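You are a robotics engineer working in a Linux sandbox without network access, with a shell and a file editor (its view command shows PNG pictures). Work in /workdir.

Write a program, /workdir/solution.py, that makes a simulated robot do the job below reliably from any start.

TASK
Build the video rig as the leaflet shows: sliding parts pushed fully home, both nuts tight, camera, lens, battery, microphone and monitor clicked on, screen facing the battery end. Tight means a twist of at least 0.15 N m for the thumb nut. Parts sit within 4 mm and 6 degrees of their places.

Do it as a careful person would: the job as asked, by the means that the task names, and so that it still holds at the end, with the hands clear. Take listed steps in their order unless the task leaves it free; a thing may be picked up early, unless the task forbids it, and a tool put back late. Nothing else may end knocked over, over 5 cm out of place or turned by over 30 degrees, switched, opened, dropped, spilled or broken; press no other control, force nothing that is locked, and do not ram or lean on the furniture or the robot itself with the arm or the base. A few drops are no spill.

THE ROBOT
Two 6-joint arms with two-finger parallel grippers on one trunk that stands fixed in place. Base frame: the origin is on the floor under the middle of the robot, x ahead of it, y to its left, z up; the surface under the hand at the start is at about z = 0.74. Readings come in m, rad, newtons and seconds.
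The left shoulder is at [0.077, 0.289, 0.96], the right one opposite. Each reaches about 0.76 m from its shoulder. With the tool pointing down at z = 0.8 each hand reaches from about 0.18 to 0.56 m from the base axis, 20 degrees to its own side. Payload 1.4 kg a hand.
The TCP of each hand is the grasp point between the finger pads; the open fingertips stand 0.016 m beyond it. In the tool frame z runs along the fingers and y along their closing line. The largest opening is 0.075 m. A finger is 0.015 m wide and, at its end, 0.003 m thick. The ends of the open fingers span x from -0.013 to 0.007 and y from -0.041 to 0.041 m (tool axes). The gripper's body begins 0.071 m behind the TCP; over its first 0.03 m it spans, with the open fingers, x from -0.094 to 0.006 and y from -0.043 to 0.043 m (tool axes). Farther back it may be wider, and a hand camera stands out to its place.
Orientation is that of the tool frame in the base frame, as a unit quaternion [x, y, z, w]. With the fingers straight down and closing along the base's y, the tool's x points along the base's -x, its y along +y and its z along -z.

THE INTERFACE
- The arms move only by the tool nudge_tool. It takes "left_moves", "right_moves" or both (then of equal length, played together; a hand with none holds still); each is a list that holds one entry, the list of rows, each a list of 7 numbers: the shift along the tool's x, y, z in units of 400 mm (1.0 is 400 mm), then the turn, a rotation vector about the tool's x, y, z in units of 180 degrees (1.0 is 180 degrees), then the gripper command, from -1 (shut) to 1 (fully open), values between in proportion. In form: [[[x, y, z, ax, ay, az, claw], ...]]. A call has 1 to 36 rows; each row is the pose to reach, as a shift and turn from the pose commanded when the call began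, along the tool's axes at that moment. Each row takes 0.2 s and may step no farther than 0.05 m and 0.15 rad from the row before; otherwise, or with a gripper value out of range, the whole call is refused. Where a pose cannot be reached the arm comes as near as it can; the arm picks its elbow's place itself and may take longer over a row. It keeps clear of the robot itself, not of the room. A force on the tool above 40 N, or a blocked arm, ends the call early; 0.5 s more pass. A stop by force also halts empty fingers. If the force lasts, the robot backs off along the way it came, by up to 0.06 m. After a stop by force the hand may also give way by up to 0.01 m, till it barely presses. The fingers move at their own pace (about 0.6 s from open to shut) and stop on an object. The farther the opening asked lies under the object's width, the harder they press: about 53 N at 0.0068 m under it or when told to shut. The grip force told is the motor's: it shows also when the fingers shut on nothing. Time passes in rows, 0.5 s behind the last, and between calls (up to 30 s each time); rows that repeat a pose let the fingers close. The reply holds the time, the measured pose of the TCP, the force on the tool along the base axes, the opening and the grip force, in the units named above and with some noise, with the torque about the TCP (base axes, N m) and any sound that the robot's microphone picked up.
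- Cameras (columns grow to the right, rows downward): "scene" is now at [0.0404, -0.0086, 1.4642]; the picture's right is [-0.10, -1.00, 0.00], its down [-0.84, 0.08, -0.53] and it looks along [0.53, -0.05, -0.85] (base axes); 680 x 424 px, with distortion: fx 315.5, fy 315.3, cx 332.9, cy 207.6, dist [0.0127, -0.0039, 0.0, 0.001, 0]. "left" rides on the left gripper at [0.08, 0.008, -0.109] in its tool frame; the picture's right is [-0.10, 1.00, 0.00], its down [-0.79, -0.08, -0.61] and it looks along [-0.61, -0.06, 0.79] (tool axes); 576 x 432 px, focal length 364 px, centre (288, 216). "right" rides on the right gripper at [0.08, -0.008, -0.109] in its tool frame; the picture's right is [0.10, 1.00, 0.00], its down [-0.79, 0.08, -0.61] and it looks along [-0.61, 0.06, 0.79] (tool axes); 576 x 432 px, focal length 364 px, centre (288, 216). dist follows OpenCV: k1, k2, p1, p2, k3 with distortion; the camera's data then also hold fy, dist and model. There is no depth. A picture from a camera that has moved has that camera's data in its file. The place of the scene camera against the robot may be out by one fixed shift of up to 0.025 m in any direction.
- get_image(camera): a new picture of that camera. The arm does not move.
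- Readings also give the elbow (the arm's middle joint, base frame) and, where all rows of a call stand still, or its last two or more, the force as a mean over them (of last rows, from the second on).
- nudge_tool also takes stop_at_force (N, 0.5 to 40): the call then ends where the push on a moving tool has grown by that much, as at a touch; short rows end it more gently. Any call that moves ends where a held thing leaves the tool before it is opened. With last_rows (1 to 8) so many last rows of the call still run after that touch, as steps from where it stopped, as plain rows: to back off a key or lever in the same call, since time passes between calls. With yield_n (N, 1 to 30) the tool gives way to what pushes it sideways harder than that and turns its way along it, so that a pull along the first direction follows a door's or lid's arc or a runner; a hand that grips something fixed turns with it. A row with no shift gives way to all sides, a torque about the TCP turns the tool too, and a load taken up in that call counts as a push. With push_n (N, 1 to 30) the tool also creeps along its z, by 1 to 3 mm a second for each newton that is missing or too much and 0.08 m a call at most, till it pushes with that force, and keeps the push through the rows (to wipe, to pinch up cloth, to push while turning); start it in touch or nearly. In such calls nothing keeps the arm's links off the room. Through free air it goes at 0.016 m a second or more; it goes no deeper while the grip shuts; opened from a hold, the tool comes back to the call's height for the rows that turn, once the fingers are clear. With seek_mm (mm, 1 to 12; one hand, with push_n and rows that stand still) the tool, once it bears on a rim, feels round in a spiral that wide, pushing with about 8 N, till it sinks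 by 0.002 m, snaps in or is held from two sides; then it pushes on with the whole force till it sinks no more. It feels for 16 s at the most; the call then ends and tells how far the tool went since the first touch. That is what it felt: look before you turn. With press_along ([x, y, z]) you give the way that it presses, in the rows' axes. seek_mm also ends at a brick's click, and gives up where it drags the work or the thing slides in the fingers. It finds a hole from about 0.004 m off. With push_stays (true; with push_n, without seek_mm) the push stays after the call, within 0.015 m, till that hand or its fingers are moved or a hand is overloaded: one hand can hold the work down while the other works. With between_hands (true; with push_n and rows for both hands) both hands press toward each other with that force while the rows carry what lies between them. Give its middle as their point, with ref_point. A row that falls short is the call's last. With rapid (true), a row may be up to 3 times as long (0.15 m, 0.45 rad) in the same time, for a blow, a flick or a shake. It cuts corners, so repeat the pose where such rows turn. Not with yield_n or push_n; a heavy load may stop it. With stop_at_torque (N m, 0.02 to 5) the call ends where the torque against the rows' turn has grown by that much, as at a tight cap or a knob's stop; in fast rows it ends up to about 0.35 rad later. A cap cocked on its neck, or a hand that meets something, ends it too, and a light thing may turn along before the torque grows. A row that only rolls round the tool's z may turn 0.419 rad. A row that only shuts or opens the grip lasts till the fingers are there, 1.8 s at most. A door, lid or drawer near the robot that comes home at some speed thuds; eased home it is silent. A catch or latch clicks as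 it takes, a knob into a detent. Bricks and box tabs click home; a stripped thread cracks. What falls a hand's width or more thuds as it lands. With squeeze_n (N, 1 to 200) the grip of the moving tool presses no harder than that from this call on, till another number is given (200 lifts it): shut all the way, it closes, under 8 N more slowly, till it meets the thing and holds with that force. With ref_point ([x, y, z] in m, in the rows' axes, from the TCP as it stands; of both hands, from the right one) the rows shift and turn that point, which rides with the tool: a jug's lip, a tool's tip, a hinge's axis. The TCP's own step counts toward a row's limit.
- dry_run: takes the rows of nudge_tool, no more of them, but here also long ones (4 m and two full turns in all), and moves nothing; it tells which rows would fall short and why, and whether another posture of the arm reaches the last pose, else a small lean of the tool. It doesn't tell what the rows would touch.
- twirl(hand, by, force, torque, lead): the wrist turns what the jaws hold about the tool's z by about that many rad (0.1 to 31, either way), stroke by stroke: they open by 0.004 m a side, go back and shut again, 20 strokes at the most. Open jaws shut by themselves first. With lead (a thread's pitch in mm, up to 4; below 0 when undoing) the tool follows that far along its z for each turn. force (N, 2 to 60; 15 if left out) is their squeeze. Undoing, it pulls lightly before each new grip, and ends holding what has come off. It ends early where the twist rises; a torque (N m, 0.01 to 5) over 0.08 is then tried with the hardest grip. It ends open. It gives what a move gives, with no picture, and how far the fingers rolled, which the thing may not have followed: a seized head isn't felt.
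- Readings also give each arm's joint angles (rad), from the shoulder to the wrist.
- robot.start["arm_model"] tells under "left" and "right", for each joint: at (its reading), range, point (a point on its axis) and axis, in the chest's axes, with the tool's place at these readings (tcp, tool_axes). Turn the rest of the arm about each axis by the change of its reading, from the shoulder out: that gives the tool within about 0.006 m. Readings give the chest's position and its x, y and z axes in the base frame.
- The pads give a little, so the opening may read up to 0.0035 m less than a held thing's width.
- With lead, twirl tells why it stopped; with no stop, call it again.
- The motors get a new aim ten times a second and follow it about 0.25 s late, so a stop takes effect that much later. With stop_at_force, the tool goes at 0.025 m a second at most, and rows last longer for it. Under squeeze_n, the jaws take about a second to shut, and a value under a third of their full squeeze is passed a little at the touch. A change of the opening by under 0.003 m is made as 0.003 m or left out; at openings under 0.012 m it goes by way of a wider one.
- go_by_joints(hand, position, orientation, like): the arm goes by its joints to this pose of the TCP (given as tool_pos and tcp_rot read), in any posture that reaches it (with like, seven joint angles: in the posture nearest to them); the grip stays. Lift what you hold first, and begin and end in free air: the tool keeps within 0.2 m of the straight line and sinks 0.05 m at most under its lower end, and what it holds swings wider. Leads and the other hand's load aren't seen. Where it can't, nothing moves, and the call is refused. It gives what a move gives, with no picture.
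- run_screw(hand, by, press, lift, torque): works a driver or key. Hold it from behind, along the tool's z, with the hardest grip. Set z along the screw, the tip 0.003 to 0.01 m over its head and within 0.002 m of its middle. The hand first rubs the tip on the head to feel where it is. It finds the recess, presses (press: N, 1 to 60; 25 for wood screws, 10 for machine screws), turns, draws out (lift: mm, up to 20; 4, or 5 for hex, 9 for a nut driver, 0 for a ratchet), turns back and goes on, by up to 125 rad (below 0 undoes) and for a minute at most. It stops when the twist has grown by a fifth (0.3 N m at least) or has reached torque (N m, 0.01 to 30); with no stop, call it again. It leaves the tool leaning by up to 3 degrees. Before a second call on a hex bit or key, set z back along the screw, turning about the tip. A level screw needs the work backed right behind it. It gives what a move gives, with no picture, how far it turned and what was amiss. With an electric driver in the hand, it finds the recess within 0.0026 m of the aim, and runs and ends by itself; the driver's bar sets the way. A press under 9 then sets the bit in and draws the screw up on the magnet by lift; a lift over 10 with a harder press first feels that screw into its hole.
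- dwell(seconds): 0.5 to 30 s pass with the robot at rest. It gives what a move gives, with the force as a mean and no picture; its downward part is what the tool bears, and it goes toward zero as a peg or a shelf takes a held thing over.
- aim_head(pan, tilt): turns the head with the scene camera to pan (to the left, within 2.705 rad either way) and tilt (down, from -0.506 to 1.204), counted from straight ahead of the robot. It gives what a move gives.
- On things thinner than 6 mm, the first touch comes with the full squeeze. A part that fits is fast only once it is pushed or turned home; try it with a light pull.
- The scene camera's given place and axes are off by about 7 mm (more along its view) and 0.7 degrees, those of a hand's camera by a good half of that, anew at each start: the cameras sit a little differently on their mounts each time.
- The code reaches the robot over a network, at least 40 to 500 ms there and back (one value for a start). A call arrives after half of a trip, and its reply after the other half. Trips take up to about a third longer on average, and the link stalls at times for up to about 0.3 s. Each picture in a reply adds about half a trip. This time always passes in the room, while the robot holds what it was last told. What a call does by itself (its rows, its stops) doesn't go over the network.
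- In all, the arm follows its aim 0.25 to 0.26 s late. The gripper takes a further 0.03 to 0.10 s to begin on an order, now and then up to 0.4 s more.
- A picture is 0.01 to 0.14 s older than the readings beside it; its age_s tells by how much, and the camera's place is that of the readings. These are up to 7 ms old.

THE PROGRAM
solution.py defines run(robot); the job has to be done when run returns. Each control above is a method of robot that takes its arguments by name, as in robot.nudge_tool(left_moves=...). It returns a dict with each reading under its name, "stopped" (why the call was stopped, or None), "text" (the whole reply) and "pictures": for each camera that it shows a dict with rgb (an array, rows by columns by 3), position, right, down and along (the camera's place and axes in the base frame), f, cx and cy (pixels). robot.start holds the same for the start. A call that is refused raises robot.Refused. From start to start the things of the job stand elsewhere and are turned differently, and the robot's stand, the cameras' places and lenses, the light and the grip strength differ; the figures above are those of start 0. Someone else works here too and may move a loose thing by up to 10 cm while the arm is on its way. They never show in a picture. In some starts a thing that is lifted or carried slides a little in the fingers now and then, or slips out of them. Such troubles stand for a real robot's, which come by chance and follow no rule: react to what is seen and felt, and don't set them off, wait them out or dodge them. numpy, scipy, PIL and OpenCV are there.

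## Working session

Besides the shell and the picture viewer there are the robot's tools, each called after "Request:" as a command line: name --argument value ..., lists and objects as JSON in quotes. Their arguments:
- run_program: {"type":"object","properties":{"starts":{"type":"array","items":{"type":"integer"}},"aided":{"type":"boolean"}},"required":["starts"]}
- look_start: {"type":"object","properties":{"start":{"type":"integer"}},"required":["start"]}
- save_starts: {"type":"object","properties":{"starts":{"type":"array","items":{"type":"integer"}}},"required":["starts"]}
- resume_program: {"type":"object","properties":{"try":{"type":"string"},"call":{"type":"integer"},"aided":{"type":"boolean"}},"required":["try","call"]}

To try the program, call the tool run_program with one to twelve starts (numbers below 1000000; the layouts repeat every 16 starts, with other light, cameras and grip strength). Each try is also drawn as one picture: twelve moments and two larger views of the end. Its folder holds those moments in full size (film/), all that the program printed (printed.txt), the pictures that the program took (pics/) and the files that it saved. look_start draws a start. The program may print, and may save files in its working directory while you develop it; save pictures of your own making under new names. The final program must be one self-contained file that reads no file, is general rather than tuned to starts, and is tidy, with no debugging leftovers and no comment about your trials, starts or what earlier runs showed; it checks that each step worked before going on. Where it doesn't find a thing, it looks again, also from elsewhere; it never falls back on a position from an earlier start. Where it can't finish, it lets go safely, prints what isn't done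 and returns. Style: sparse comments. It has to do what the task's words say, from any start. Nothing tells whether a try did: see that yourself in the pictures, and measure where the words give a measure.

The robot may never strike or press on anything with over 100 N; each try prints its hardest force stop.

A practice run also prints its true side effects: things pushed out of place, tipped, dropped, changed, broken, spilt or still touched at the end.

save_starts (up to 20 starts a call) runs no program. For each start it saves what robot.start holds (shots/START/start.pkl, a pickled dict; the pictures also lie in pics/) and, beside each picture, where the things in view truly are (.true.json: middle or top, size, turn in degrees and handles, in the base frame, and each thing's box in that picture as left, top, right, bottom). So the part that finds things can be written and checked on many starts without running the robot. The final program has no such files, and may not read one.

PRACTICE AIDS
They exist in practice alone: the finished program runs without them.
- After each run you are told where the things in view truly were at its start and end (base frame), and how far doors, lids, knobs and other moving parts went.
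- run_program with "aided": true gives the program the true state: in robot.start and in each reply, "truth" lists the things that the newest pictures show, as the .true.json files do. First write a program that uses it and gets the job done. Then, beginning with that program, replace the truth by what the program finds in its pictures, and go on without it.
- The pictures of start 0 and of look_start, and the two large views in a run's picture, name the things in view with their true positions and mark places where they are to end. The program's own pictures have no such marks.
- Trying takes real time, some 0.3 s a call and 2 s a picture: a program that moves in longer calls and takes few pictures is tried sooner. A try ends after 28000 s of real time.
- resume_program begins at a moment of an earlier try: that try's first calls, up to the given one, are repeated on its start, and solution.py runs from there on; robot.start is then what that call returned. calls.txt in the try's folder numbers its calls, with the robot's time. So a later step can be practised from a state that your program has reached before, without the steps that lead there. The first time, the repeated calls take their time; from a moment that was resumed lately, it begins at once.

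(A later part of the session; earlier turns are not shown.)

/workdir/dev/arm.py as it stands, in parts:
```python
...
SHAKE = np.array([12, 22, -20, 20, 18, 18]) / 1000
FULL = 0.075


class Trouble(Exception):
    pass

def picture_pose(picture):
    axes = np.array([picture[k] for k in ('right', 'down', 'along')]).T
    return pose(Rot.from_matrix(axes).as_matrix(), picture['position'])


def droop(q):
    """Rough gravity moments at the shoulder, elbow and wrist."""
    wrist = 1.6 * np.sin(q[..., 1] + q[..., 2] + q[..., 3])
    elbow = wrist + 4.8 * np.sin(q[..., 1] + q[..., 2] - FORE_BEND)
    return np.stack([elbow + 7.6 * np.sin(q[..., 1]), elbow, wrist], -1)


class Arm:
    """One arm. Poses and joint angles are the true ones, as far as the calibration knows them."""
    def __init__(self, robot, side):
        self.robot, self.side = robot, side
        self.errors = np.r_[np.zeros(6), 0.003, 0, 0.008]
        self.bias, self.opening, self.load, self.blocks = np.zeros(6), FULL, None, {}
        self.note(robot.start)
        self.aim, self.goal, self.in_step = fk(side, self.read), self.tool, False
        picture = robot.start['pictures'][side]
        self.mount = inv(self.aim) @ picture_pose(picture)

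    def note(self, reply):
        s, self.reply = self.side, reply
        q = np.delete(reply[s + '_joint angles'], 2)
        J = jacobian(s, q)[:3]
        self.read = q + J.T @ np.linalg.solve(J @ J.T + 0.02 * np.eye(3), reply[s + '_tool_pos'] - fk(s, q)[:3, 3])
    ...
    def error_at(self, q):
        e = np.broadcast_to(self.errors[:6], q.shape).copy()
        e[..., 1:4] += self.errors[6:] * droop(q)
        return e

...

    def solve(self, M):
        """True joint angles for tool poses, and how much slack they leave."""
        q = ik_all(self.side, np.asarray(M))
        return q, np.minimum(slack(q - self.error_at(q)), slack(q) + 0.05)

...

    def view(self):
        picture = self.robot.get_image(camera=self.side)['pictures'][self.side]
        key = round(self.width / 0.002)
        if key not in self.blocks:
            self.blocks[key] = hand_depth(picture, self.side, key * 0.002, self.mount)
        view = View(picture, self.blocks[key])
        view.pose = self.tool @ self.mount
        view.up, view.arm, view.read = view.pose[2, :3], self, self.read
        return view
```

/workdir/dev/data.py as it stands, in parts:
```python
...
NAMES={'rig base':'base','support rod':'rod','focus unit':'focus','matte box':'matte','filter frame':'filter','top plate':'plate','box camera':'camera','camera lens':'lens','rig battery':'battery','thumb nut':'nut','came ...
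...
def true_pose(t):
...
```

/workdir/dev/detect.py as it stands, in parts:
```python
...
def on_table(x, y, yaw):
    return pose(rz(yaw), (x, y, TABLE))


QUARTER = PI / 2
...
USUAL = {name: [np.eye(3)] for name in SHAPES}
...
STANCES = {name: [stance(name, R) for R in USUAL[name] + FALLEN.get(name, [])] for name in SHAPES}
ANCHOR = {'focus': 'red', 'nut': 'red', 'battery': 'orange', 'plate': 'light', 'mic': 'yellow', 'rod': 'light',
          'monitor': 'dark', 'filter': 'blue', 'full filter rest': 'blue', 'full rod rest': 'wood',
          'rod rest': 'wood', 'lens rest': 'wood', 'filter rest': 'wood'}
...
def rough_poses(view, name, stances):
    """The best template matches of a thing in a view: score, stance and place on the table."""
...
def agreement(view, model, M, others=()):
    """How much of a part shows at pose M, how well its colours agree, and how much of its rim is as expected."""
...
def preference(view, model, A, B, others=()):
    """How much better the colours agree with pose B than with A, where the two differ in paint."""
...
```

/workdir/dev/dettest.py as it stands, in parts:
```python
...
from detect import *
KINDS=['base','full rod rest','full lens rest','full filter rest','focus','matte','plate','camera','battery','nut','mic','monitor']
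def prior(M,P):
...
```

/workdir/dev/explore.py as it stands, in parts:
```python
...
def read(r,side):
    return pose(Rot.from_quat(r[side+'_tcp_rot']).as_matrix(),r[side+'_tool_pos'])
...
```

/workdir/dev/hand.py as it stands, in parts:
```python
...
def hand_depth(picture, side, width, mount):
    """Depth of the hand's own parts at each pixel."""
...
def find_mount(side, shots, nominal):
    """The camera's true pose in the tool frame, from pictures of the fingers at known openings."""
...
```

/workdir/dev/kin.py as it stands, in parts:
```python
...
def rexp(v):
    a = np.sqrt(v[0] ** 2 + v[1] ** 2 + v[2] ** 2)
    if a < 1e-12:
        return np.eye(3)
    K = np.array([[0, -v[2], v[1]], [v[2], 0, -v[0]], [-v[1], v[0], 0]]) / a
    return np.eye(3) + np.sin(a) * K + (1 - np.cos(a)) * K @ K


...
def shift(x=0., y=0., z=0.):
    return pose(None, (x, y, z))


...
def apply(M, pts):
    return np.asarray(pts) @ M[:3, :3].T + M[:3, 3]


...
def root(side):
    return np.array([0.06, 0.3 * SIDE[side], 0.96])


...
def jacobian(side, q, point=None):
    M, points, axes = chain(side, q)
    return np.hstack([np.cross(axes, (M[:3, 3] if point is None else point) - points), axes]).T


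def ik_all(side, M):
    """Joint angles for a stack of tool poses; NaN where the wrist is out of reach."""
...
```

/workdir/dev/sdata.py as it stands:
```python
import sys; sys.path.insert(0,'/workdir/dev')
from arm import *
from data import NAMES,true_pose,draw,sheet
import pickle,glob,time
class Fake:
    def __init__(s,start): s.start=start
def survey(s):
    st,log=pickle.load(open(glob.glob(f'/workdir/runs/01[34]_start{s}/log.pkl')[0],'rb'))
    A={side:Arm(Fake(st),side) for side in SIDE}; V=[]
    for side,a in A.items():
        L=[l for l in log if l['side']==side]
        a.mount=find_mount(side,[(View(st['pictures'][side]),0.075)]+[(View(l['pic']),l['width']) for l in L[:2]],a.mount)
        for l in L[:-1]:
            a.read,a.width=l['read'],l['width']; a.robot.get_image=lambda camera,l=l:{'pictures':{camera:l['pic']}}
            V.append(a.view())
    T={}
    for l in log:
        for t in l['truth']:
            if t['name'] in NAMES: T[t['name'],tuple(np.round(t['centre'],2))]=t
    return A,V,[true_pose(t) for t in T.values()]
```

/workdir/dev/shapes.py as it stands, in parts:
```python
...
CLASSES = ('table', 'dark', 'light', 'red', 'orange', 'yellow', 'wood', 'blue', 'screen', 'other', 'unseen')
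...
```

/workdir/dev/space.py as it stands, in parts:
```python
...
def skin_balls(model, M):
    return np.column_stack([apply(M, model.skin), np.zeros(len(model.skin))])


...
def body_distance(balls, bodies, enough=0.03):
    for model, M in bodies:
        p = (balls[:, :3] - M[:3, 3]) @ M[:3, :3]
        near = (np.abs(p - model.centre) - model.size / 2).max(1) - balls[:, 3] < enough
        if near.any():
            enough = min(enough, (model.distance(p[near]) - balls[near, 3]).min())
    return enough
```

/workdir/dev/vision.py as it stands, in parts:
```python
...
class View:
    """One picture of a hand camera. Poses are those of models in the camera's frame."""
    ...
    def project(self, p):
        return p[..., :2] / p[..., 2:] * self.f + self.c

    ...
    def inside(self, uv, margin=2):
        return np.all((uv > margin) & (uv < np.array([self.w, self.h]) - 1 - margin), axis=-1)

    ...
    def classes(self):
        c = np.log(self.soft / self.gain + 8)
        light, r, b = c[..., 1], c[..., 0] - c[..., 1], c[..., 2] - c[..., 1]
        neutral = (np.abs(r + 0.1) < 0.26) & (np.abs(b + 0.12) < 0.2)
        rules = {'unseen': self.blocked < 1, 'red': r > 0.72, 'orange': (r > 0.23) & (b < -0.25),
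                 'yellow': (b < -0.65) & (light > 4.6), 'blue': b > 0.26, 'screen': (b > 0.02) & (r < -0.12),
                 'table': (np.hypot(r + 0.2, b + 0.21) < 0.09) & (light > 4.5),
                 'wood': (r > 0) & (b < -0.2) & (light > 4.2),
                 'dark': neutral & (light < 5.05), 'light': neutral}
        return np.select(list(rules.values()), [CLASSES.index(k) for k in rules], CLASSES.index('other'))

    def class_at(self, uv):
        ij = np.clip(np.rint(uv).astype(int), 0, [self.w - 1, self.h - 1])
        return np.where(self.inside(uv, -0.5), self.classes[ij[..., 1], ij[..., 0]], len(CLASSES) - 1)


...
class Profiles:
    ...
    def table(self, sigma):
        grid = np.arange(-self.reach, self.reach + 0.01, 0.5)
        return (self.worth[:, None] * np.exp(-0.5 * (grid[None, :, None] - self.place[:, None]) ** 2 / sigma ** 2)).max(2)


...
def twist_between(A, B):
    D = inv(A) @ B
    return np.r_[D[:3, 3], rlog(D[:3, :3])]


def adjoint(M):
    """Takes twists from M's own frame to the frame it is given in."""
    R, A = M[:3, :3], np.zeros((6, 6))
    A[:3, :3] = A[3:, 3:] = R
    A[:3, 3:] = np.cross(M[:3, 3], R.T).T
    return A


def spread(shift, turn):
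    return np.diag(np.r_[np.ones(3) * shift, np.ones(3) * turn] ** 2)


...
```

View /workdir/tmp/m.png

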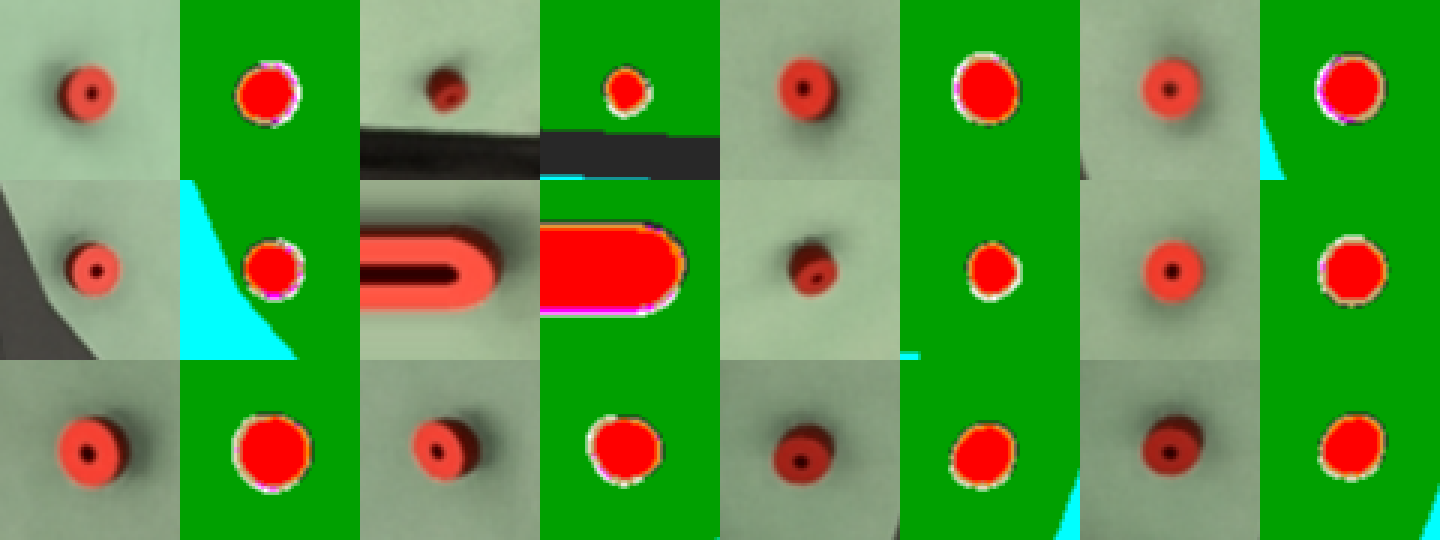

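```bash
cd /workdir && export OMP_NUM_THREADS=1 OPENBLAS_NUM_THREADS=1 && python3 - <<'E'
s=open('dev/vision.py').read()
s=s.replace("""        return np.select(list(rules.values()), [CLASSES.index(k) for k in rules], CLASSES.index('other'))
""","""        red, table = (cv2.dilate(rules[k].astype(np.uint8), np.ones((5, 5), np.uint8)) > 0 for k in ('red', 'table'))
        classes = np.select(list(rules.values()), [CLASSES.index(k) for k in rules], CLASSES.index('other'))
        classes[red & table & ~rules['red'] & ~rules['unseen']] = 0
        return classes
""")
open('dev/vision.py','w').write(s)
E
sed -i "s/^KINDS=.*/KINDS=['nut','focus']/" dev/dettest.py; python3 dev/dettest.py 16 17 18 19 20 21 22 23
```

```text
16 10 1.025305986404419
17 13 0.953789234161377
18 20 1.338632345199585
19 16 1.0993144512176514
20 22 1.4119017124176025
21 24 1.5919675827026367
22 20 1.1702723503112793
23 15 1.1127283573150635
nut
   16 0.57 0.53 0.51 0.45 0.45 0.39X 0.02X
   17 0.67 0.67 0.61 0.50 0.46 0.43 0.42 0.15X 0.12X 0.03X
   18 0.63 0.61 0.60 0.60 0.55 0.54 0.47 0.46 0.41 0.10X 0.09X
   19 0.62 0.59 0.58 0.57 0.53 0.51 0.50X 0.45X 0.14X 0.11X
   20 0.67 0.67 0.64 0.63 0.62 0.60 0.58 0.52 0.52 0.51 0.45X 0.45
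   21 0.71 0.71 0.71 0.71 0.65 0.64 0.62 0.62 0.60 0.57X 0.55 0.55
   22 0.63 0.62 0.61 0.59 0.59 0.59 0.57 0.56 0.51 0.50 0.50 0.49
   23 0.71 0.68 0.67 0.64 0.60 0.59 0.54 0.48X 0.37
focus
   16 0.51 0.44 0.40
   17 0.68 0.64 0.64
   18 0.68 0.67 0.58 0.54 0.50 0.27f 0.09X
   19 0.60 0.56 0.45 0.36f
   20 0.65 0.61 0.60 0.59
   21 0.66 0.66 0.60 0.50 0.17X 0.15f
   22 0.62 0.62 0.51 0.48
   23 0.61 0.60 0.55 0.46 0.33f 0.21X
```

```bash
cd /workdir && export OMP_NUM_THREADS=1 OPENBLAS_NUM_THREADS=1 && cat > dev/world.py <<'E'
from arm import *
from detect import *

PLAIN = ('base', 'full rod rest', 'full filter rest', 'plate', 'focus', 'battery', 'mic')
KINDS = PLAIN + ('camera', 'full lens rest', 'matte', 'monitor', 'nut', 'nut')
# Turns about a part's middle that leave it looking much the same.
TWINS = {'camera': [rz(PI)], 'battery': [rx(PI), rx(QUARTER), rx(-QUARTER)], 'matte': [rz(PI)], 'lens': [rz(PI)]}


def yaw_of(M):
    return np.arctan2(M[1, 0] - M[0, 1], M[0, 0] + M[1, 1])


def turned(model, M, R):
    return M @ pose(R, model.centre - R @ model.centre)


def doubt(view, model, M, slide, spin, shift=0.0025, turn=0.012):
    """Covariance of a pose in a view: the camera's own, and the thing's sliding and spinning on the table."""
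    A, up = adjoint(inv(M)), M[:3, :3].T @ view.up
    spinning = np.r_[np.cross(model.centre, up), up]
    cov = A @ spread(shift, turn) @ A.T + spin ** 2 * np.outer(spinning, spinning)
    cov[:3, :3] += slide ** 2 * (np.eye(3) - np.outer(up, up))
    return cov


class Match(Fit):
    """A fit, with how much of the thing shows and how well edges and colours agree."""

    def __init__(self, view, model, M, cov, others=(), wide=True):
        super().__init__(view, model, M, cov, others, wide)
        self.view = view
        self.shown, self.colours, surroundings = agreement(view, model, self.M, others)
        self.quality = self.score * self.colours * (0.5 + 0.5 * surroundings)

    @property
    def place(self):
        return self.view.pose @ self.M


class Spot:
    """Where a thing lies on the table, with its sightings there."""

    def __init__(self, M, stance):
        P = M @ inv(stance)
        self.P, self.stance, self.sightings = on_table(P[0, 3], P[1, 3], yaw_of(P)), stance, []

    @property
    def M(self):
        return self.P @ self.stance

    def add(self, match):
        view, A = match.view, adjoint(inv(match.M))
        K = np.linalg.inv(np.eye(6) + match.info @ A @ spread(0.0015, 0.008) @ A.T)
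        self.sightings.append((view.arm, view.read, view.arm.mount @ match.M, K @ match.info, K @ match.pull))


def adjust(arms, spots, rounds=2, tolerance=3.0):
    """Fits the arms' joint errors and the spots to all sightings."""
    spots = [s for s in spots if s.sightings]
    firmness = np.r_[np.tile(1 / ERROR_SPREAD ** 2, 2), np.tile([400, 400, 10], len(spots))]
    for _ in range(rounds):
        H, g = np.diag(firmness), np.zeros(len(firmness))
        g[:18] = firmness[:18] * np.concatenate([USUAL_ERRORS - a.errors for a in arms])
        for i, spot in enumerate(spots):
            B = adjoint(inv(spot.stance))[:, [0, 1, 5]]
            for arm, read, seen, W, pull in spot.sightings:
                q = read + arm.error_at(read)
                M = fk(arm.side, q) @ seen
                J = np.kron(np.eye(2), M[:3, :3].T) @ jacobian(arm.side, q, M[:3, 3])
                A, off = np.hstack([-J, -J[:, 1:4] * droop(read), B]), twist_between(M, spot.M)
                k = np.r_[9 * arms.index(arm) + np.arange(9), 18 + 3 * i + np.arange(3)]
                weight = 1 / (1 + off @ W @ off / tolerance ** 2)
                H[np.ix_(k, k)] += weight * A.T @ W @ A
                g[k] += weight * A.T @ (pull - W @ off)
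        step = np.linalg.solve(H, g)
        for arm, change in zip(arms, step[:18].reshape(2, 9)):
            arm.errors = arm.errors + change
        for spot, (x, y, yaw) in zip(spots, step[18:].reshape(-1, 3)):
            spot.P = spot.P @ pose(rz(yaw), (x, y, 0))


class Thing:
    """A part or a rest. It rides on a carrier: a spot, a hand or the base."""

    def __init__(self, name):
        self.name, self.model, self.carrier, self.offset = name, MODELS[name], None, np.eye(4)

    def ride(self, carrier, offset=np.eye(4)):
        self.carrier, self.offset = carrier, offset

    @property
    def M(self):
        return self.carrier.M @ self.offset

    @property
    def centre(self):
        return apply(self.M, self.model.centre)

    @property
    def lying(self):
        return isinstance(self.carrier, Spot)


@functools.lru_cache(400)
def candidates(view, name, fallen=False):
    model, found = MODELS[name], []
    for _, k, P in rough_poses(view, name, range(len(STANCES[name] if fallen else USUAL[name]))):
        M = inv(view.pose) @ P @ STANCES[name][k]
        found.append(Match(view, model, M, doubt(view, model, M, 0.003, 0.14, 0.006, 0.035)))
        found[-1].stance = STANCES[name][k]
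    return [m for m in found if m.shown > 0.4 and m.quality > 0.2]


class World:
    """What is known of the things and of the arms' errors."""

    def __init__(self, robot):
        self.robot, self.arms = robot, [Arm(robot, side) for side in SIDE]
        self.things, self.spots, self.table = [], [], np.zeros((0, 2))

    def all(self, name):
        return [t for t in self.things if t.name == name]

    def bodies(self, *without, view=None):
        frame = inv(view.pose) if view else np.eye(4)
        return [(t.model, frame @ t.M) for t in self.things if t not in without and t.carrier]

    def lay(self, thing, M, stance=None):
        if stance is None:
            stance = max(STANCES[thing.name], key=lambda S: M[2, :3] @ S[2, :3])
        self.spots.append(Spot(M, stance))
        thing.ride(self.spots[-1])

    def match(self, view, thing, slide=0.002, spin=0.03, M=None):
        M = inv(view.pose) @ (thing.M if M is None else M)
        return Match(view, thing.model, M, doubt(view, thing.model, M, slide, spin), self.bodies(thing, view=view))

    def matches(self, views, thing, M=None):
        centre = apply(thing.M if M is None else M, thing.model.centre)
        found = []
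        for view in views:
            c = apply(inv(view.pose), centre)
            if 0.03 < c[2] < 0.7 and view.inside(view.project(c), -0.5 * thing.model.radius * view.f / c[2]):
                found.append(self.match(view, thing, 0.003, 0.05, M))
        return [m for m in found if m.shown > 0.25]

    def best_twin(self, thing, matches, lead=0.0):
        """The turn of a thing that its colours speak for, if not the one assumed."""
        votes = [(sum(preference(m.view, thing.model, m.M, turned(thing.model, m.M, R), self.bodies(thing, view=m.view))
                      for m in matches), R) for R in TWINS.get(thing.name, [])]
        vote, R = max(votes, key=lambda v: v[0], default=(0, None))
        return R if vote > lead else None

    def find(self, thing, views, fallen=False):
        """Looks for a thing anywhere in these views, and lays it where it is found."""
        model, guesses, best, most = thing.model, [], None, 0.08
        for m in sorted((m for v in views for m in candidates(v, thing.name, fallen)), key=lambda m: -m.quality):
            spot = Spot(m.place, m.stance)
            free = body_distance(skin_balls(model, spot.M), self.bodies(thing)) > -0.004 and body_distance(
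                np.r_[apply(spot.M, model.centre), 0][None], self.bodies(thing)) > 0.008
            near = [gap(spot.P, g.P) for g in guesses if g.stance is spot.stance]
            if free and len(guesses) < 6 and not any(d < 0.02 and (a < 0.3 or thing.name == 'nut') for d, a in near):
                guesses.append(spot)
        for spot in guesses:
            matches = self.matches(views, thing, spot.M)
            support = sum(m.shown * (m.quality - 0.28) for m in matches)
            if support > most:
                best, most = (spot, matches), support
        if not best:
            return False
        spot, matches = best
        R = self.best_twin(thing, matches)
        self.lay(thing, spot.M if R is None else turned(model, spot.M, R))
        for m in matches if R is None else self.matches(views, thing):
            if m.quality > 0.3:
                thing.carrier.add(m)
        adjust(self.arms, self.spots)
        return True

    def calibrate(self, views):
        """A first fit of the arms' errors, on the things that are hard to mistake."""
        spots = []
        for name in PLAIN:
            found = [max(c, key=lambda m: m.quality) for c in (candidates(v, name) for v in views) if c]
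            if found:
                best = max(found, key=lambda m: m.quality)
                spots.append(Spot(best.place, best.stance))
                for m in found:
                    d, a = gap(m.place, best.place)
                    if m.quality > 0.35 and d < 0.12 and a < 0.5:
                        spots[-1].add(m)
        for tolerance in (20, 8, 3):
            adjust(self.arms, spots, 3, tolerance)
        self.spots += spots
        return spots

    def map_table(self, views):
        """The outline of as much of the table as has been seen."""
        x, y = np.meshgrid(np.arange(0.1, 0.8, 0.01), np.arange(-0.8, 0.8, 0.01))
        points, votes = np.stack([x, y, 0 * x + TABLE], -1), 0 * x
        for view in views:
            P = apply(inv(view.pose), points)
            seen = np.where(P[..., 2] > 0.05, view.class_at(view.project(P)), len(CLASSES) - 1)
            votes += ((seen == 0) - 0.3 * ((seen > 0) & (seen < len(CLASSES) - 1))) / np.sum(P * P, -1)
        green = cv2.morphologyEx((votes > 0).astype(np.uint8), cv2.MORPH_OPEN, np.ones((4, 4), np.uint8))
        _, labels, stats, _ = cv2.connectedComponentsWithStats(green)
        if len(stats) > 1:
            self.table = ConvexHull(points[labels == 1 + stats[1:, cv2.CC_STAT_AREA].argmax(), :2]).equations

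    def from_edge(self, points):
        return -(points[..., :2] @ self.table[:, :2].T + self.table[:, 2]).max(-1)

    def take_stock(self, views):
        """Finds the things that are still unknown, and parts the rests from what lies on them."""
        for thing in [t for t in self.things if not t.carrier]:
            if self.find(thing, views) and thing.name.startswith('full '):
                rest = Thing(thing.name[5:])
                self.lay(rest, thing.M)
                self.things[self.things.index(thing)] = rest
                for name, place in CRADLED[rest.name]:
                    self.things.append(Thing(name))
                    place = np.array(place) / 1000
                    self.lay(self.things[-1], thing.M @ shift(*place), shift(z=place[2]))
        return all(t.carrier for t in self.things)
E
python3 - <<'E'
s=open('dev/arm.py').read()
s=s.replace("FULL = 0.075\n","""FULL = 0.075
# The joints' true angles differ from their readings by six offsets and by three shares of the droop.
USUAL_ERRORS = np.r_[np.zeros(6), 0.003, 0, 0.008]
ERROR_SPREAD = np.r_[np.full(6, 0.03), 0.002, 0.002, 0.005]
""")
s=s.replace("self.errors = np.r_[np.zeros(6), 0.003, 0, 0.008]","self.errors = USUAL_ERRORS")
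s=s.replace("""    def solve(self, M):""","""    M = tool

    def solve(self, M):""")
s=s[:s.index("    def view(self):")]+'''    def picture(self):
        return self.robot.get_image(camera=self.side)['pictures'][self.side]

    def view(self):
        return HandView(self, self.picture(), self.read, self.width)


class HandView(View):
    """A view whose pose follows the arm's calibration."""

    def __init__(self, arm, picture, read, width):
        key = round(width / 0.002)
        if key not in arm.blocks:
            arm.blocks[key] = hand_depth(picture, arm.side, key * 0.002, arm.mount)
        super().__init__(picture, arm.blocks[key])
        self.arm, self.read, self.errors = arm, read, None
        self.up = self.pose[2, :3]

    @property
    def pose(self):
        if self.errors is not self.arm.errors:
            self.errors = self.arm.errors
            self.known = fk(self.arm.side, self.read + self.arm.error_at(self.read)) @ self.arm.mount
            self.up = self.known[2, :3]
        return self.known
'''
open('dev/arm.py','w').write(s)
E
cat > dev/sdata.py <<'E'
import sys; sys.path.insert(0,'/workdir/dev')
from world import *
from data import NAMES,true_pose,draw,sheet
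import pickle,glob,time
class Fake:
    def __init__(s,start): s.start=start
def survey(s,cls=World):
    st,log=pickle.load(open(glob.glob(f'/workdir/runs/01[345]_start{s}/log.pkl')[0],'rb'))
    w=cls(Fake(st)); V=[]
    for a in w.arms:
        side=a.side; L=[l for l in log if l['side']==side]
        a.mount=find_mount(side,[(View(st['pictures'][side]),0.075)]+[(View(l['pic']),l['width']) for l in L[:2]],a.mount)
        V+=[HandView(a,l['pic'],l['read'],l['width']) for l in L[:-1]]
    T={}
    for l in log:
        for t in l['truth']:
            if t['name'] in NAMES: T[t['name'],tuple(np.round(t['centre'],2))]=t
    return w,V,[true_pose(t) for t in T.values()]
def errors(w,T):
    out=[]
    for t in w.things:
        if not t.carrier: out.append(t.name+':MISSING'); continue
        c=[(np.linalg.norm(t.centre-apply(M,t.model.centre)),M) for n,M in T if n==t.name]
        if not c: out.append(t.name+':?'); continue
        d,M=min(c,key=lambda c:c[0]); a=gap(M,t.M)[1]
        if t.name in('rod','filter','battery') or 'rest' in t.name: a=min(a,gap(M@pose(rz(PI)),t.M)[1])
        if t.name=='nut': a=0
        out.append(f"{t.name[:5]}:{d*1000:.0f}/{np.degrees(a):.0f}")
    return ' '.join(out)
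if __name__=='__main__':
  for s in map(int,sys.argv[1:]):
    w,V,T=survey(s); t0=time.time()
    first=w.calibrate(V); w.things=[Thing(n) for n in KINDS]; w.take_stock(V)
    w.spots=[p for p in w.spots if p not in first]; adjust(w.arms,w.spots,3); w.map_table(V)
    print(s,round(time.time()-t0),errors(w,T)); print('   edge',round(min(w.from_edge(t.centre) for t in w.things if t.carrier),3),w.from_edge(np.array([[0.2,0],[0.4,-0.5],[0.4,0.6]])).round(2))
E
(python3 dev/sdata.py 16 17 18 19 > tmp/o1 2>&1 &  python3 dev/sdata.py 20 21 22 23 > tmp/o2 2>&1; wait); cat tmp/o1 tmp/o2
```

```text
16 42 base:15/1 rod r:15/1 filte:20/1 plate:7/1 focus:19/0 batte:6/1 mic:13/1 camer:13/2 lens :10/1 matte:18/1 monit:8/1 nut:8/0 nut:15/0 rod:15/1 rod:15/1 filte:20/1 lens:11/0
   edge 0.048 [-0.12  0.04  0.06]
17 52 base:6/1 rod r:12/1 filte:15/1 plate:7/1 focus:8/2 batte:6/1 mic:18/2 camer:7/1 lens :16/1 matte:10/1 monit:3/1 nut:16/0 nut:3/0 rod:11/1 rod:11/1 filte:15/1 lens:14/2
   edge 0.027 [0.05 0.09 0.02]
18 54 base:13/1 rod r:14/1 filte:16/1 plate:12/1 focus:14/1 batte:6/1 mic:8/1 camer:9/1 lens :6/1 matte:16/1 monit:11/2 nut:3/0 nut:13/0 rod:14/1 rod:14/1 filte:16/1 lens:7/1
   edge 0.05 [-0.02  0.1   0.01]
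19 49 base:13/2 rod r:17/2 filte:23/2 plate:14/1 focus:17/2 batte:14/1 mic:21/2 camer:8/2 lens :8/2 matte:19/1 monit:17/2 nut:17/0 nut:23/0 rod:18/2 rod:17/2 filte:23/2 lens:8/2
   edge 0.058 [-0.01 -0.07  0.18]
20 45 base:10/0 rod r:12/0 filte:11/0 plate:13/0 focus:11/0 batte:9/0 mic:12/0 camer:10/1 lens :15/0 matte:13/0 monit:12/0 nut:14/0 nut:13/0 rod:12/0 rod:12/0 filte:11/0 lens:13/0
   edge 0.039 [ 0.05 -0.06  0.16]
21 50 base:18/3 rod r:25/3 filte:32/3 plate:22/2 focus:27/3 batte:23/3 mic:30/3 camer:18/2 lens :20/3 matte:24/2 monit:32/3 nut:20/0 nut:25/0 rod:23/3 rod:26/3 filte:32/3 lens:19/3
   edge 0.062 [-0.05  0.08  0.04]
22 47 base:5/0 rod r:5/0 filte:3/0 plate:7/0 focus:5/0 batte:5/0 mic:10/1 camer:5/0 lens :9/0 matte:4/0 monit:6/1 nut:4/0 nut:3/0 rod:4/0 rod:4/0 filte:3/0 lens:7/1
   edge 0.036 [ 0.04 -0.    0.11]
23 53 base:9/1 rod r:13/2 filte:20/2 plate:17/2 focus:21/1 batte:21/92 mic:20/1 camer:11/1 lens :9/1 matte:16/1 monit:21/2 nut:16/0 nut:14/0 rod:12/2 rod:14/2 filte:20/2 lens:9/1
   edge 0.07 [-0.06  0.06  0.06]
```

```bash
cd /workdir && export OMP_NUM_THREADS=1 OPENBLAS_NUM_THREADS=1 && cat > tmp/a.py <<'E'
import sys; sys.path.insert(0,'/workdir/dev')
from sdata import *
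import world
np.set_printoptions(precision=0,suppress=True,linewidth=150)
for s in map(int,sys.argv[1:]):
    w,V,T=survey(s)
    first=w.calibrate(V); w.things=[Thing(n) for n in KINDS]; w.take_stock(V)
    w.spots=[p for p in w.spots if p not in first]; adjust(w.arms,w.spots,3)
    e0=[a.errors*1000 for a in w.arms]
    adjust(w.arms,w.spots,20); e1=[a.errors*1000 for a in w.arms]
    print(s,errors(w,T))
    # truth-pinned
    for sp in w.spots:
        if not sp.sightings: continue
        c=[M for n,M in T if n not in('rod','lens','filter')]; M=min(c,key=lambda M:np.linalg.norm(M[:2,3]-sp.M[:2,3]))
        P=M@inv(sp.stance); dy=(yaw_of(P)-yaw_of(sp.P)+PI/2)%PI-PI/2
        sp.T=on_table(P[0,3],P[1,3],yaw_of(sp.P)+(dy if abs(dy)<0.1 else 0)); sp.ok=np.linalg.norm(P[:2,3]-sp.P[:2,3])<0.04
    S=[sp for sp in w.spots if sp.sightings and sp.ok]
    src=open('dev/world.py').read(); src=src[src.index('def adjust'):src.index('class Thing')].replace('[400, 400, 10]','[1e9,1e9,1e3]'); ns=dict(vars(world)); exec(src,ns)
    for sp in S: sp.P=sp.T
    for tol in (30,10,3): ns['adjust'](w.arms,S,4,tol)
    for k,a in enumerate(w.arms): print(' ',a.side,e0[k],e1[k],a.errors*1000)
E
(python3 tmp/a.py 21 16 > tmp/o1 2>&1 &  python3 tmp/a.py 19 23 > tmp/o2 2>&1; wait); cat tmp/o1 tmp/o2
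```

```text
21 base:18/3 rod r:25/3 filte:33/3 plate:22/2 focus:26/3 batte:22/2 mic:29/3 camer:18/2 lens :20/3 matte:24/2 monit:32/2 nut:18/0 nut:24/0 rod:26/3 rod:24/3 filte:33/3 lens:19/3
  left [-52.   7.   7.  78.  -2.  -8.   1.  -0.  10.] [-52.   7.   7.  78.  -2.  -8.   1.  -0.  10.] [-13.  82. -50.  80.   0.  -9.  -3.  -1.  11.]
  right [ 43. -22.   0. -39.   3. -21.   2.  -0.   5.] [ 43. -22.   0. -39.   3. -21.   2.  -0.   5.] [ -0. -71.  36. -42.   5. -23.   4.   1.   5.]
16 base:15/1 rod r:15/1 filte:20/1 plate:7/1 focus:18/0 batte:7/1 mic:13/1 camer:13/2 lens :10/1 matte:17/1 monit:8/1 nut:9/0 nut:19/0 rod:15/1 rod:14/1 filte:20/1 lens:11/0
  left [  1. -12.  -3. -55. -16. -22.   1.  -0.   3.] [  1. -12.  -3. -55. -16. -22.   1.  -0.   3.] [ -1. -84.  51. -61. -14. -14.   4.   1.   4.]
  right [-23. -11. -10. -18. -31.  24.   1.  -1.   2.] [-23. -11. -11. -18. -31.  24.   1.  -1.   2.] [-13. -47.  18. -18. -29.  22.   2.  -0.   2.]
19 base:13/2 rod r:17/2 filte:23/2 plate:14/1 focus:16/2 batte:14/1 mic:21/2 camer:8/2 lens :8/2 matte:19/1 monit:16/2 nut:16/0 nut:20/0 rod:17/2 rod:17/2 filte:23/2 lens:8/2
  left [-29.  -1.   2.  29.  15. -30.   1.  -0.   5.] [-29.  -1.   2.  29.  15. -30.   1.  -0.   5.] [  8.  21. -15.  31.  17. -21.  -0.  -0.   8.]
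  right [ 30.  -4. -14. -33.   1.  -7.   1.  -1.   5.] [ 30.  -4. -14. -33.   1.  -7.   1.  -1.   5.] [ 11. -61.  26. -34.   2.  -1.   4.   1.   6.]
23 base:9/1 rod r:13/1 filte:19/2 plate:17/2 focus:21/1 batte:22/92 mic:20/1 camer:11/1 lens :8/1 matte:16/1 monit:22/2 nut:17/0 nut:14/0 rod:12/1 rod:13/1 filte:19/2 lens:8/1
  left [ 32. -21.   4. -44.  19.  12.   1.  -0.   3.] [ 32. -21.   4. -44.  19.  12.   1.  -0.   3.] [  7. -69.  39. -46.  20.  13.   3.   1.   5.]
  right [-29.  -4.   6.  24.   6. -74.   0.   0.   4.] [-29.  -4.   6.  24.   6. -74.   0.   0.   4.] [ -3.  26. -14.  25.   4. -74.  -1.  -0.   6.]
```

```bash
cd /workdir && export OMP_NUM_THREADS=1 OPENBLAS_NUM_THREADS=1 && cat > tmp/a.py <<'E'
import sys; sys.path.insert(0,'/workdir/dev')
from sdata import *
import world
for s in map(int,sys.argv[1:]):
    w,V,T=survey(s)
    first=w.calibrate(V); w.things=[Thing(n) for n in KINDS]; w.take_stock(V)
    w.spots=[p for p in w.spots if p not in first]; adjust(w.arms,w.spots,3)
    for sp in w.spots:
        if not sp.sightings: continue
        c=[M for n,M in T if n not in('rod','lens','filter')]; M=min(c,key=lambda M:np.linalg.norm(M[:2,3]-sp.M[:2,3]))
        P=M@inv(sp.stance); dy=(yaw_of(P)-yaw_of(sp.P)+PI/2)%PI-PI/2
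        sp.T=on_table(P[0,3],P[1,3],yaw_of(sp.P)+(dy if abs(dy)<0.1 else 0)); sp.ok=np.linalg.norm(P[:2,3]-sp.P[:2,3])<0.04
    for a in w.arms: a.blocks={}; a.reply=None; a.robot=None
    pickle.dump((w.arms,[sp for sp in w.spots if sp.sightings],w.robot.start['left_joint angles'],w.robot.start['right_joint angles']),open(f'tmp/ba{s}.pkl','wb'))
E
(python3 tmp/a.py 16 17 18 19 > tmp/o1 2>&1 &  python3 tmp/a.py 20 21 22 23 > tmp/o2 2>&1; wait); cat tmp/o1 tmp/o2
cat > tmp/b.py <<'E'
import sys; sys.path.insert(0,'/workdir/dev')
from sdata import *
import world
np.set_printoptions(precision=0,suppress=True,linewidth=150)
src=open('dev/world.py').read(); src=src[src.index('def adjust'):src.index('class Thing')].replace('[400, 400, 10]','[1e8,1e8,1e3]'); ns=dict(vars(world)); ns['ERROR_SPREAD']=np.r_[np.full(6,0.1),0.001,0.001,0.003]; exec(src,ns)
E=[]
for s in range(16,24):
    arms,S,ql,qr=pickle.load(open(f'tmp/ba{s}.pkl','rb')); S=[sp for sp in S if sp.ok]
    for sp in S: sp.P=sp.T
    for tol in (30,10,3): ns['adjust'](arms,S,4,tol)
    for a,q0 in zip(arms,(ql,qr)):
        q0=np.delete(q0,2); q1=ik_all(a.side,pose(DOWN,(0.4,0.15*SIDE[a.side],0.8)))
        print(s,a.side[0],a.errors*1000,*[(fk(a.side,q+a.error_at(q))-fk(a.side,q))[:3,3]*1000 for q in (q0,q1)]); E.append(a.errors)
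E=np.array(E)*1000; print(E.mean(0),E.std(0)); np.set_printoptions(precision=2); print(np.corrcoef(E[:,:6].T)); u,sv,vt=np.linalg.svd((E-E.mean(0))[:,:6]); print(sv/4,vt,sep='\n')
E
python3 tmp/b.py
```

```text
16 l [ -2. -87.  60. -65. -15. -15.   4.   0.   7.] [-1. -1.  2.] [ 1. -2.  5.]
16 r [-12. -52.  25. -25. -29.  23.   3.  -0.   5.] [-1.  2.  4.] [2. 2. 5.]
17 l [-14.  35. -30.  50.  -3.  63.  -0.  -0.   7.] [-4. -1.  1.] [-4.  4. -4.]
17 r [  4.  -3. -16.  11.   8. -13.   1.  -0.   8.] [ 1. -1.  3.] [2. 0. 1.]
18 l [  6. -70.  42. -46.  17.  21.   4.  -0.   6.] [-1.  0.  2.] [ 2. -1.  4.]
18 r [-10. -10. -16.   9. -26. -23.   2.  -0.   6.] [1. 1. 4.] [2. 1. 0.]
19 l [  7.  17. -17.  31.  16. -23.   0.  -0.   8.] [-3.  1.  1.] [-4.  2. -2.]
19 r [ 11. -63.  31. -36.   2.  -0.   4.   0.   7.] [-1.  2.  2.] [1. 4. 3.]
20 l [-14.  49. -57.  64. -41. -11.  -0.  -0.   6.] [-2. -1.  3.] [-2. -0. -3.]
20 r [-21.  45. -49.  57. -35.   5.  -1.  -0.   5.] [-1. -0.  2.] [-1. -2. -2.]
21 l [-12.  77. -63.  86.   1.  -8.  -2.  -0.   9.] [-5.  2.  1.] [-5.  7. -6.]
21 r [ -1. -71.  40. -44.   5. -24.   4.  -0.   7.] [ 0. -2.  1.] [ 2. -1.  4.]
22 l [-15. -18.   5.  -9. -20.  32.   1.  -0.   5.] [ 0. -1.  1.] [ 2. -0.  1.]
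22 r [  7. -26.  20. -10.  15. -51.   1.   0.   7.] [-2. -4. -0.] [-2. -3.  1.]
23 l [  7. -71.  46. -48.  20.  13.   3.  -0.   7.] [-1.  0.  2.] [ 2. -1.  5.]
23 r [ -3.  21. -16.  25.   4. -74.  -1.  -0.   7.] [-1. -5. -0.] [-2. -6. -2.]
[ -4. -14.   0.   3.  -5.  -5.   1.  -0.   7.] [10. 50. 38. 44. 19. 32.  2.  0.  1.]
[[ 1.   -0.58  0.61 -0.59  0.82 -0.33]
 [-0.58  1.   -0.98  0.99 -0.3  -0.05]
 [ 0.61 -0.98  1.   -0.99  0.4   0.02]
 [-0.59  0.99 -0.99  1.   -0.32 -0.02]
 [ 0.82 -0.3   0.4  -0.32  1.   -0.2 ]
 [-0.33 -0.05  0.02 -0.02 -0.2   1.  ]]
[76.66 32.31 18.5   5.4   2.99  2.51]
[[-0.08  0.64 -0.49  0.58 -0.09 -0.01]
 [-0.13 -0.04 -0.02  0.01 -0.19  0.97]
 [-0.29 -0.14 -0.09 -0.1  -0.91 -0.23]
 [ 0.59 -0.45 -0.67  0.01 -0.06  0.03]
 [ 0.44 -0.16  0.54  0.66 -0.24  0.01]
 [-0.59 -0.58 -0.15  0.47  0.26 -0.06]]
```

```bash
cd /workdir && export OMP_NUM_THREADS=1 OPENBLAS_NUM_THREADS=1 && python3 - <<'E'
s=open('dev/arm.py').read()
s=s.replace("USUAL_ERRORS = np.r_[np.zeros(6), 0.003, 0, 0.008]\nERROR_SPREAD = np.r_[np.full(6, 0.03), 0.002, 0.002, 0.005]","USUAL_ERRORS = np.r_[np.zeros(6), 0.001, 0, 0.007]\nERROR_SPREAD = np.r_[np.full(6, 0.05), 0.0015, 0.001, 0.002]")
s=s.replace("""        self.mount = inv(self.aim) @ picture_pose(picture)
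""","""        self.mount = inv(self.aim) @ picture_pose(picture)
        J = jacobian(side, self.read)[:3]
        J = np.hstack([J, J[:, 1:4] * droop(self.read)])
        # Whatever the joints' errors, the fingertips read within some millimetres of their true place.
        self.tip_firmness = J.T @ J / 0.0025 ** 2
""")
open('dev/arm.py','w').write(s)
s=open('dev/world.py').read()
s=s.replace("""        g[:18] = firmness[:18] * np.concatenate([USUAL_ERRORS - a.errors for a in arms])
""","""        for arm, k in zip(arms, (slice(0, 9), slice(9, 18))):
            g[k] = H[k, k] @ (USUAL_ERRORS - arm.errors) - arm.tip_firmness @ arm.errors
            H[k, k] += arm.tip_firmness
""")
open('dev/world.py','w').write(s)
E
(python3 dev/sdata.py 16 17 18 19 > tmp/o1 2>&1 &  python3 dev/sdata.py 20 21 22 23 > tmp/o2 2>&1; wait); cat tmp/o1 tmp/o2 | grep -v edge
```

```text
16 45 base:12/1 rod r:10/1 filte:16/1 plate:3/1 focus:14/0 batte:4/1 mic:10/1 camer:10/1 lens :7/1 matte:14/1 monit:5/1 nut:5/0 nut:15/0 rod:9/1 rod:9/1 filte:16/1 lens:8/0
17 46 base:3/1 rod r:8/1 filte:11/1 plate:4/1 focus:6/1 batte:3/1 mic:16/2 camer:4/0 lens :14/1 matte:6/0 monit:2/0 nut:12/0 nut:2/0 rod:8/1 rod:8/1 filte:11/1 lens:12/2
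18 45 base:9/0 rod r:11/0 filte:12/1 plate:7/0 focus:10/1 batte:5/1 mic:6/1 camer:6/1 lens :2/0 matte:12/0 monit:9/1 nut:3/0 nut:6/0 rod:11/0 rod:11/0 filte:12/1 lens:3/0
19 40 base:8/2 rod r:10/1 filte:12/1 plate:9/1 focus:10/2 batte:10/1 mic:15/1 camer:6/1 lens :7/2 matte:13/1 monit:10/2 nut:10/0 nut:14/0 rod:10/1 rod:10/1 filte:12/1 lens:6/2
20 45 base:8/0 rod r:10/1 filte:11/0 plate:11/0 focus:9/0 batte:7/0 mic:10/0 camer:8/0 lens :11/1 matte:12/0 monit:11/0 nut:12/0 nut:13/0 rod:10/1 rod:10/1 filte:11/0 lens:9/1
21 47 base:10/2 rod r:18/1 filte:20/2 plate:13/2 focus:17/2 batte:16/2 mic:21/2 camer:14/2 lens :15/3 matte:15/2 monit:23/2 nut:11/0 nut:13/0 rod:18/1 rod:17/1 filte:20/2 lens:14/3
22 38 base:4/1 rod r:4/0 filte:1/1 plate:6/0 focus:3/0 batte:3/0 mic:9/1 camer:4/1 lens :6/0 matte:1/0 monit:6/0 nut:4/0 nut:2/0 rod:2/0 rod:2/0 filte:1/1 lens:5/1
23 43 base:5/1 rod r:8/1 filte:11/1 plate:10/1 focus:14/1 batte:13/92 mic:14/0 camer:6/0 lens :3/0 matte:9/0 monit:15/1 nut:8/0 nut:6/0 rod:8/1 rod:8/1 filte:11/1 lens:4/0
```

```bash
cd /workdir && export OMP_NUM_THREADS=1 OPENBLAS_NUM_THREADS=1 && cat > tmp/b.py <<'E'
import sys; sys.path.insert(0,'/workdir/dev')
from sdata import *
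import world
np.set_printoptions(precision=1,suppress=True,linewidth=150)
src=open('dev/world.py').read(); src=src[src.index('def adjust'):src.index('class Thing')]
ns=dict(vars(world)); exec(src.replace('[400, 400, 10]','[1e8,1e8,1e3]'),ns)
def load(s):
    arms,S,ql,qr=pickle.load(open(f'tmp/ba{s}.pkl','rb'))
    for a,q0 in zip(arms,(ql,qr)):
        q0=np.delete(q0,2); J=jacobian(a.side,q0)[:3]; J=np.hstack([J,J[:,1:4]*droop(q0)]); a.tip_firmness=J.T@J/0.0025**2
    return arms,[sp for sp in S if sp.ok]
R=[]
for s in range(16,24):
    arms,S=load(s)
    for sp in S: sp.P=sp.T
    for tol in (30,10,3): ns['adjust'](arms,S,4,tol)
    for a in arms:
      rr=[]
      for sp in S:
        for arm,read,seen,W,pull in sp.sightings:
            if arm is not a: continue
            C=fk(arm.side,read+arm.error_at(read))@arm.mount; m=(inv(arm.mount)@seen)[:3,3]; t=(inv(C)@sp.M)[:3,3]
            rr.append([*(m[:2]/m[2]),*(m[:2]/m[2]-t[:2]/t[2])*1000,(m[2]/t[2]-1)*1000,t[2]])
      rr=np.array(rr); A=np.c_[np.ones(len(rr)),rr[:,:2]]
      print(s,a.side[0],len(rr),'u',np.linalg.lstsq(A,rr[:,2],rcond=None)[0],'v',np.linalg.lstsq(A,rr[:,3],rcond=None)[0],'depth',np.median(rr[:,4]).round(1),rr[:,2:5].std(0))
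      R.append(rr)
E
python3 tmp/b.py
```

```text
16 l 29 u [-1.7 11.2 -6. ] v [-4.1 -6.1 24.1] depth -2.4 [ 7.  10.8  9.1]
16 r 32 u [ 1.1 12.   1.3] v [-0.6  7.7 11.4] depth -0.1 [6.1 6.9 7.8]
17 l 32 u [-0.3  4.9 10.2] v [  1.6  10.6 -23.8] depth 1.2 [ 8.4 15.   9.2]
17 r 37 u [ 1.6  4.3 -4.7] v [-2.3 -6.9  0.4] depth 0.8 [7.3 4.9 7.7]
18 l 29 u [-1.   6.8  3.2] v [ 0.6 -5.4 23.5] depth -2.5 [ 5.4 12.6  8.2]
18 r 43 u [0.1 6.  0.2] v [ 3.9 -4.2 -0. ] depth 4.3 [4.5 4.9 7. ]
19 l 40 u [1.2 5.6 2.7] v [ -1.2   0.6 -13.7] depth 1.7 [ 6.7 11.1  6.9]
19 r 31 u [-3.   5.5  0.9] v [ 2.   2.4 15.8] depth 0.1 [4.5 7.5 7.5]
20 l 38 u [-2.6 10.5 11.4] v [-2.1  9.6  6. ] depth -2.8 [13.8 16.6 10. ]
20 r 41 u [  4.6   4.6 -10.6] v [  0.7  -8.3 -14. ] depth 2.0 [ 7.5 11.7  7.3]
21 l 31 u [-0.2 -1.7 10.2] v [  1.5  19.8 -32.9] depth 0.4 [10.9 22.1 12.3]
21 r 40 u [ 2.9  9.3 -0.1] v [-1.1  3.6 20.6] depth -0.8 [5.6 8.9 8.3]
22 l 36 u [-2.   8.8 14.5] v [-2.  -0.6 -0.6] depth 1.7 [8.  3.9 5.4]
22 r 31 u [ 0.   2.5 -8.3] v [ 1.4 -7.9  2.5] depth 0.8 [4.9 7.1 6.3]
23 l 36 u [-1.8 10.2 -2.2] v [-2.1 -3.5 13.8] depth -1.2 [4.8 6.  7.8]
23 r 34 u [-0.2  5.1 -1.4] v [  3.6  -6.5 -12. ] depth 0.3 [4.3 9.1 9.4]
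```

```bash
cd /workdir && export OMP_NUM_THREADS=1 OPENBLAS_NUM_THREADS=1 && cat > tmp/c.py <<'E'
import sys; sys.path.insert(0,'/workdir/dev')
from sdata import *
from scipy.optimize import least_squares
np.set_printoptions(precision=0,suppress=True,linewidth=170)
def A(side,q,p): 
    e=p[:6].copy(); e[1:4]+=p[6:9]*0.1*droop(q); return fk(side,q+e)
def B(side,q,p): return A(side,q,p)@pose(rexp(p[9:12]),p[12:15]*0.1)
def C(side,q,p):
    M=A(side,q,p); M[:3,:3]=rexp(p[9:12])@M[:3,:3]; return M
def F(side,q,p):
    M=A(side,q,p); M[:3,:3]=A(side,q+np.r_[p[9],0,0,p[10:13]],p)[:3,:3]; return M
def G(side,q,p): return A(side,q+p[9:15]*(q-[0,0.2,1.5,1.35,1.57,0]),p)
def H(side,q,p): return pose(rexp(p[9:12]),p[12:15]*0.1)@A(side,q,p) if 0 else shift(*root(side))@pose(rexp(p[9:12]),p[12:15]*0.1)@shift(*-root(side))@A(side,q,p)
for s in (21,16,17):
    arms,S,ql,qr=pickle.load(open(f'tmp/ba{s}.pkl','rb'))
    for a in arms:
        obs=[]
        for sp in S:
            if not sp.ok: continue
            for arm,read,seen,W,pull in sp.sightings:
                if arm is a:
                    val,vec=np.linalg.eigh((W+W.T)/2); obs.append((read,seen,(vec*np.sqrt(np.maximum(val,0))).T,sp.T@sp.stance))
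        for nm,f,n in (('A',A,9),('B',B,15),('C',C,12),('F',F,13),('G',G,15),('H',H,15)):
            def res(p):
                c={}
                for q,*_ in obs:
                    if id(q) not in c: c[id(q)]=f(a.side,q,p)
                return np.concatenate([L@twist_between(c[id(q)]@seen,M) for q,seen,L,M in obs]+[p/0.1])
            r=least_squares(res,np.r_[a.errors[:6],np.zeros(n-6)],loss='soft_l1')
            print(s,a.side[0],nm,round(r.cost),r.x*1000)
E
python3 tmp/c.py
```

```text
21 l A 160 [-10. 103. -41.  89.  -1. -17. -38. -71. 164.]
21 l B 155 [-11.  93. -69. 112.  -1. -17. -36. -45. 176.   0.  -2.   0. -20.  39.  70.]
21 l C 158 [  -8.  104.  -17.   88.    5.  -25.  -41. -113.  179.   -9.   -3.   11.]
21 l F 144 [-13.  42. -25.  41. -13. -61.  -5.  -5. 150.  10.  42.  12.  53.]
21 l G 106 [ -2.  44. -51.  87.  -1. -11.  53. -53. 351. -34. -35.  32.  61.  -3.   5.]
21 l H 51 [  -0.   13.  -19.  119.   -4.   -7.    6.  -20.   42.    1.  -13.    0.  217.    8. -104.]
21 r A 101 [  3. -74.  34. -42.   6. -18.  41.  18. -26.]
21 r B 84 [  2. -62.  77. -72.   9.  -5.  36. -21. -16.   9.  -8. -13.  12.  18. -84.]
21 r C 93 [  1. -71.  21. -38.   5.   4.  40.  38.   0.  -5.  -6.  23.]
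21 r F 91 [  6. -48.  24. -19.  16.  12.  28.  -6.   1.   9. -21.  -9. -20.]
21 r G 78 [  1. -28.  42. -43.   6. -19. -32.   1. -36.  15.  47.  -8. -25. -16.   0.]
21 r H 54 [  -1.  -15.    2.  -31.    0.  -22.   17.  -20.  -30.   -2.   -7.   -1. -107.   -1.  -23.]
16 l A 89 [ -4. -95.  60. -64. -15. -15.  46.  11. -68.]
16 l B 80 [  -4.  -94.   80.  -70.  -14.   -7.   44.  -15. -131.   -0.   -4.   10.  -25.   -5.  -27.]
16 l C 83 [ -4. -75.  37. -46. -17.  -9.  33.  21. -40.   3. -15.  -6.]
16 l F 79 [  2. -49.  34. -23.  -5.  10.  19. -17. -50.  -9. -32. -11. -29.]
16 l G 69 [ -5. -63.  64. -66. -15. -16.  -7.   5. -86.  20.  25. -14. -54.  -7.  -1.]
16 l H 40 [  -2.   -5.   -2.  -61.  -16.  -16.    9.   14.  -33.    1.  -12.    2. -152.   -0.   13.]
16 r A 66 [ -10.  -53.   39.  -23.  -27.   20.   29.  -28. -135.]
16 r B 63 [-12. -47.  58. -48. -28.  11.  25. -22. -82.   3.  -1.   7.   3.   8. -69.]
16 r C 65 [ -12.  -53.   32.  -22.  -31.   24.   29.  -12. -133.   -5.   -2.    6.]
16 r F 64 [ -8. -27.  29.  -1. -21.   9.  15. -49. -76.  -2. -20.  -7.  11.]
16 r G 62 [-11. -64.  12. -17. -27.  20.  49.  19. -90.   4.  -1.  15.  70. -13.   1.]
16 r H 51 [ -0. -15.   2. -35. -29.  29.  11.  24. -18.  -1.  -6.  -0. -57. -59.  33.]
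17 l A 110 [ -9.  56.  -4.  52.  -5.  57. -18. -76.  67.]
17 l B 106 [-10.  50. -21.  63.  -5.  26. -15. -55.  66.   0.  -2. -31. -12.  10.  29.]
17 l C 107 [  -7.   62.    7.   56.   -2.   46.  -23. -104.   61.   -6.   -5.   13.]
17 l F 99 [ -9.  12.  -3.  19.  -8.  31.   9. -13.   3.   1.  31.   3.  28.]
17 l G 86 [ -9.  21. -35.  57.  -5.  57.  40. -24. 185. -20. -14.  30.  81. -10.   1.]
17 l H 49 [ -1.   1.   6.  54.  -7.  65.  12.   1.   4.   1. -14.   1. 138.  35. -23.]
17 r A 92 [  5.  -7.   0.   8.   8.  -7.  10. -16.  23.]
17 r B 87 [  6.  -1.   7.  -3.  10.  -5.   4. -11.  31.  -3.  -4.  -1.   5.  -9. -29.]
17 r C 89 [  6.   5.   9.  14.  11. -20.   1. -46.  26.   5.  -6. -14.]
17 r F 89 [  3. -21.   3.  -4.   3. -32.  17.   1.   8.  -3.  11.   5.  21.]
17 r G 90 [  4.  21.  -3.   8.   9.  -7. -35. -11.  36.   0.  35.   0. -17. -11.   0.]
17 r H 87 [  0.  -2.  -7.   4.   3. -10.   9.   9.  12.  -7.  -6.   0.  -1.   7.  10.]
```

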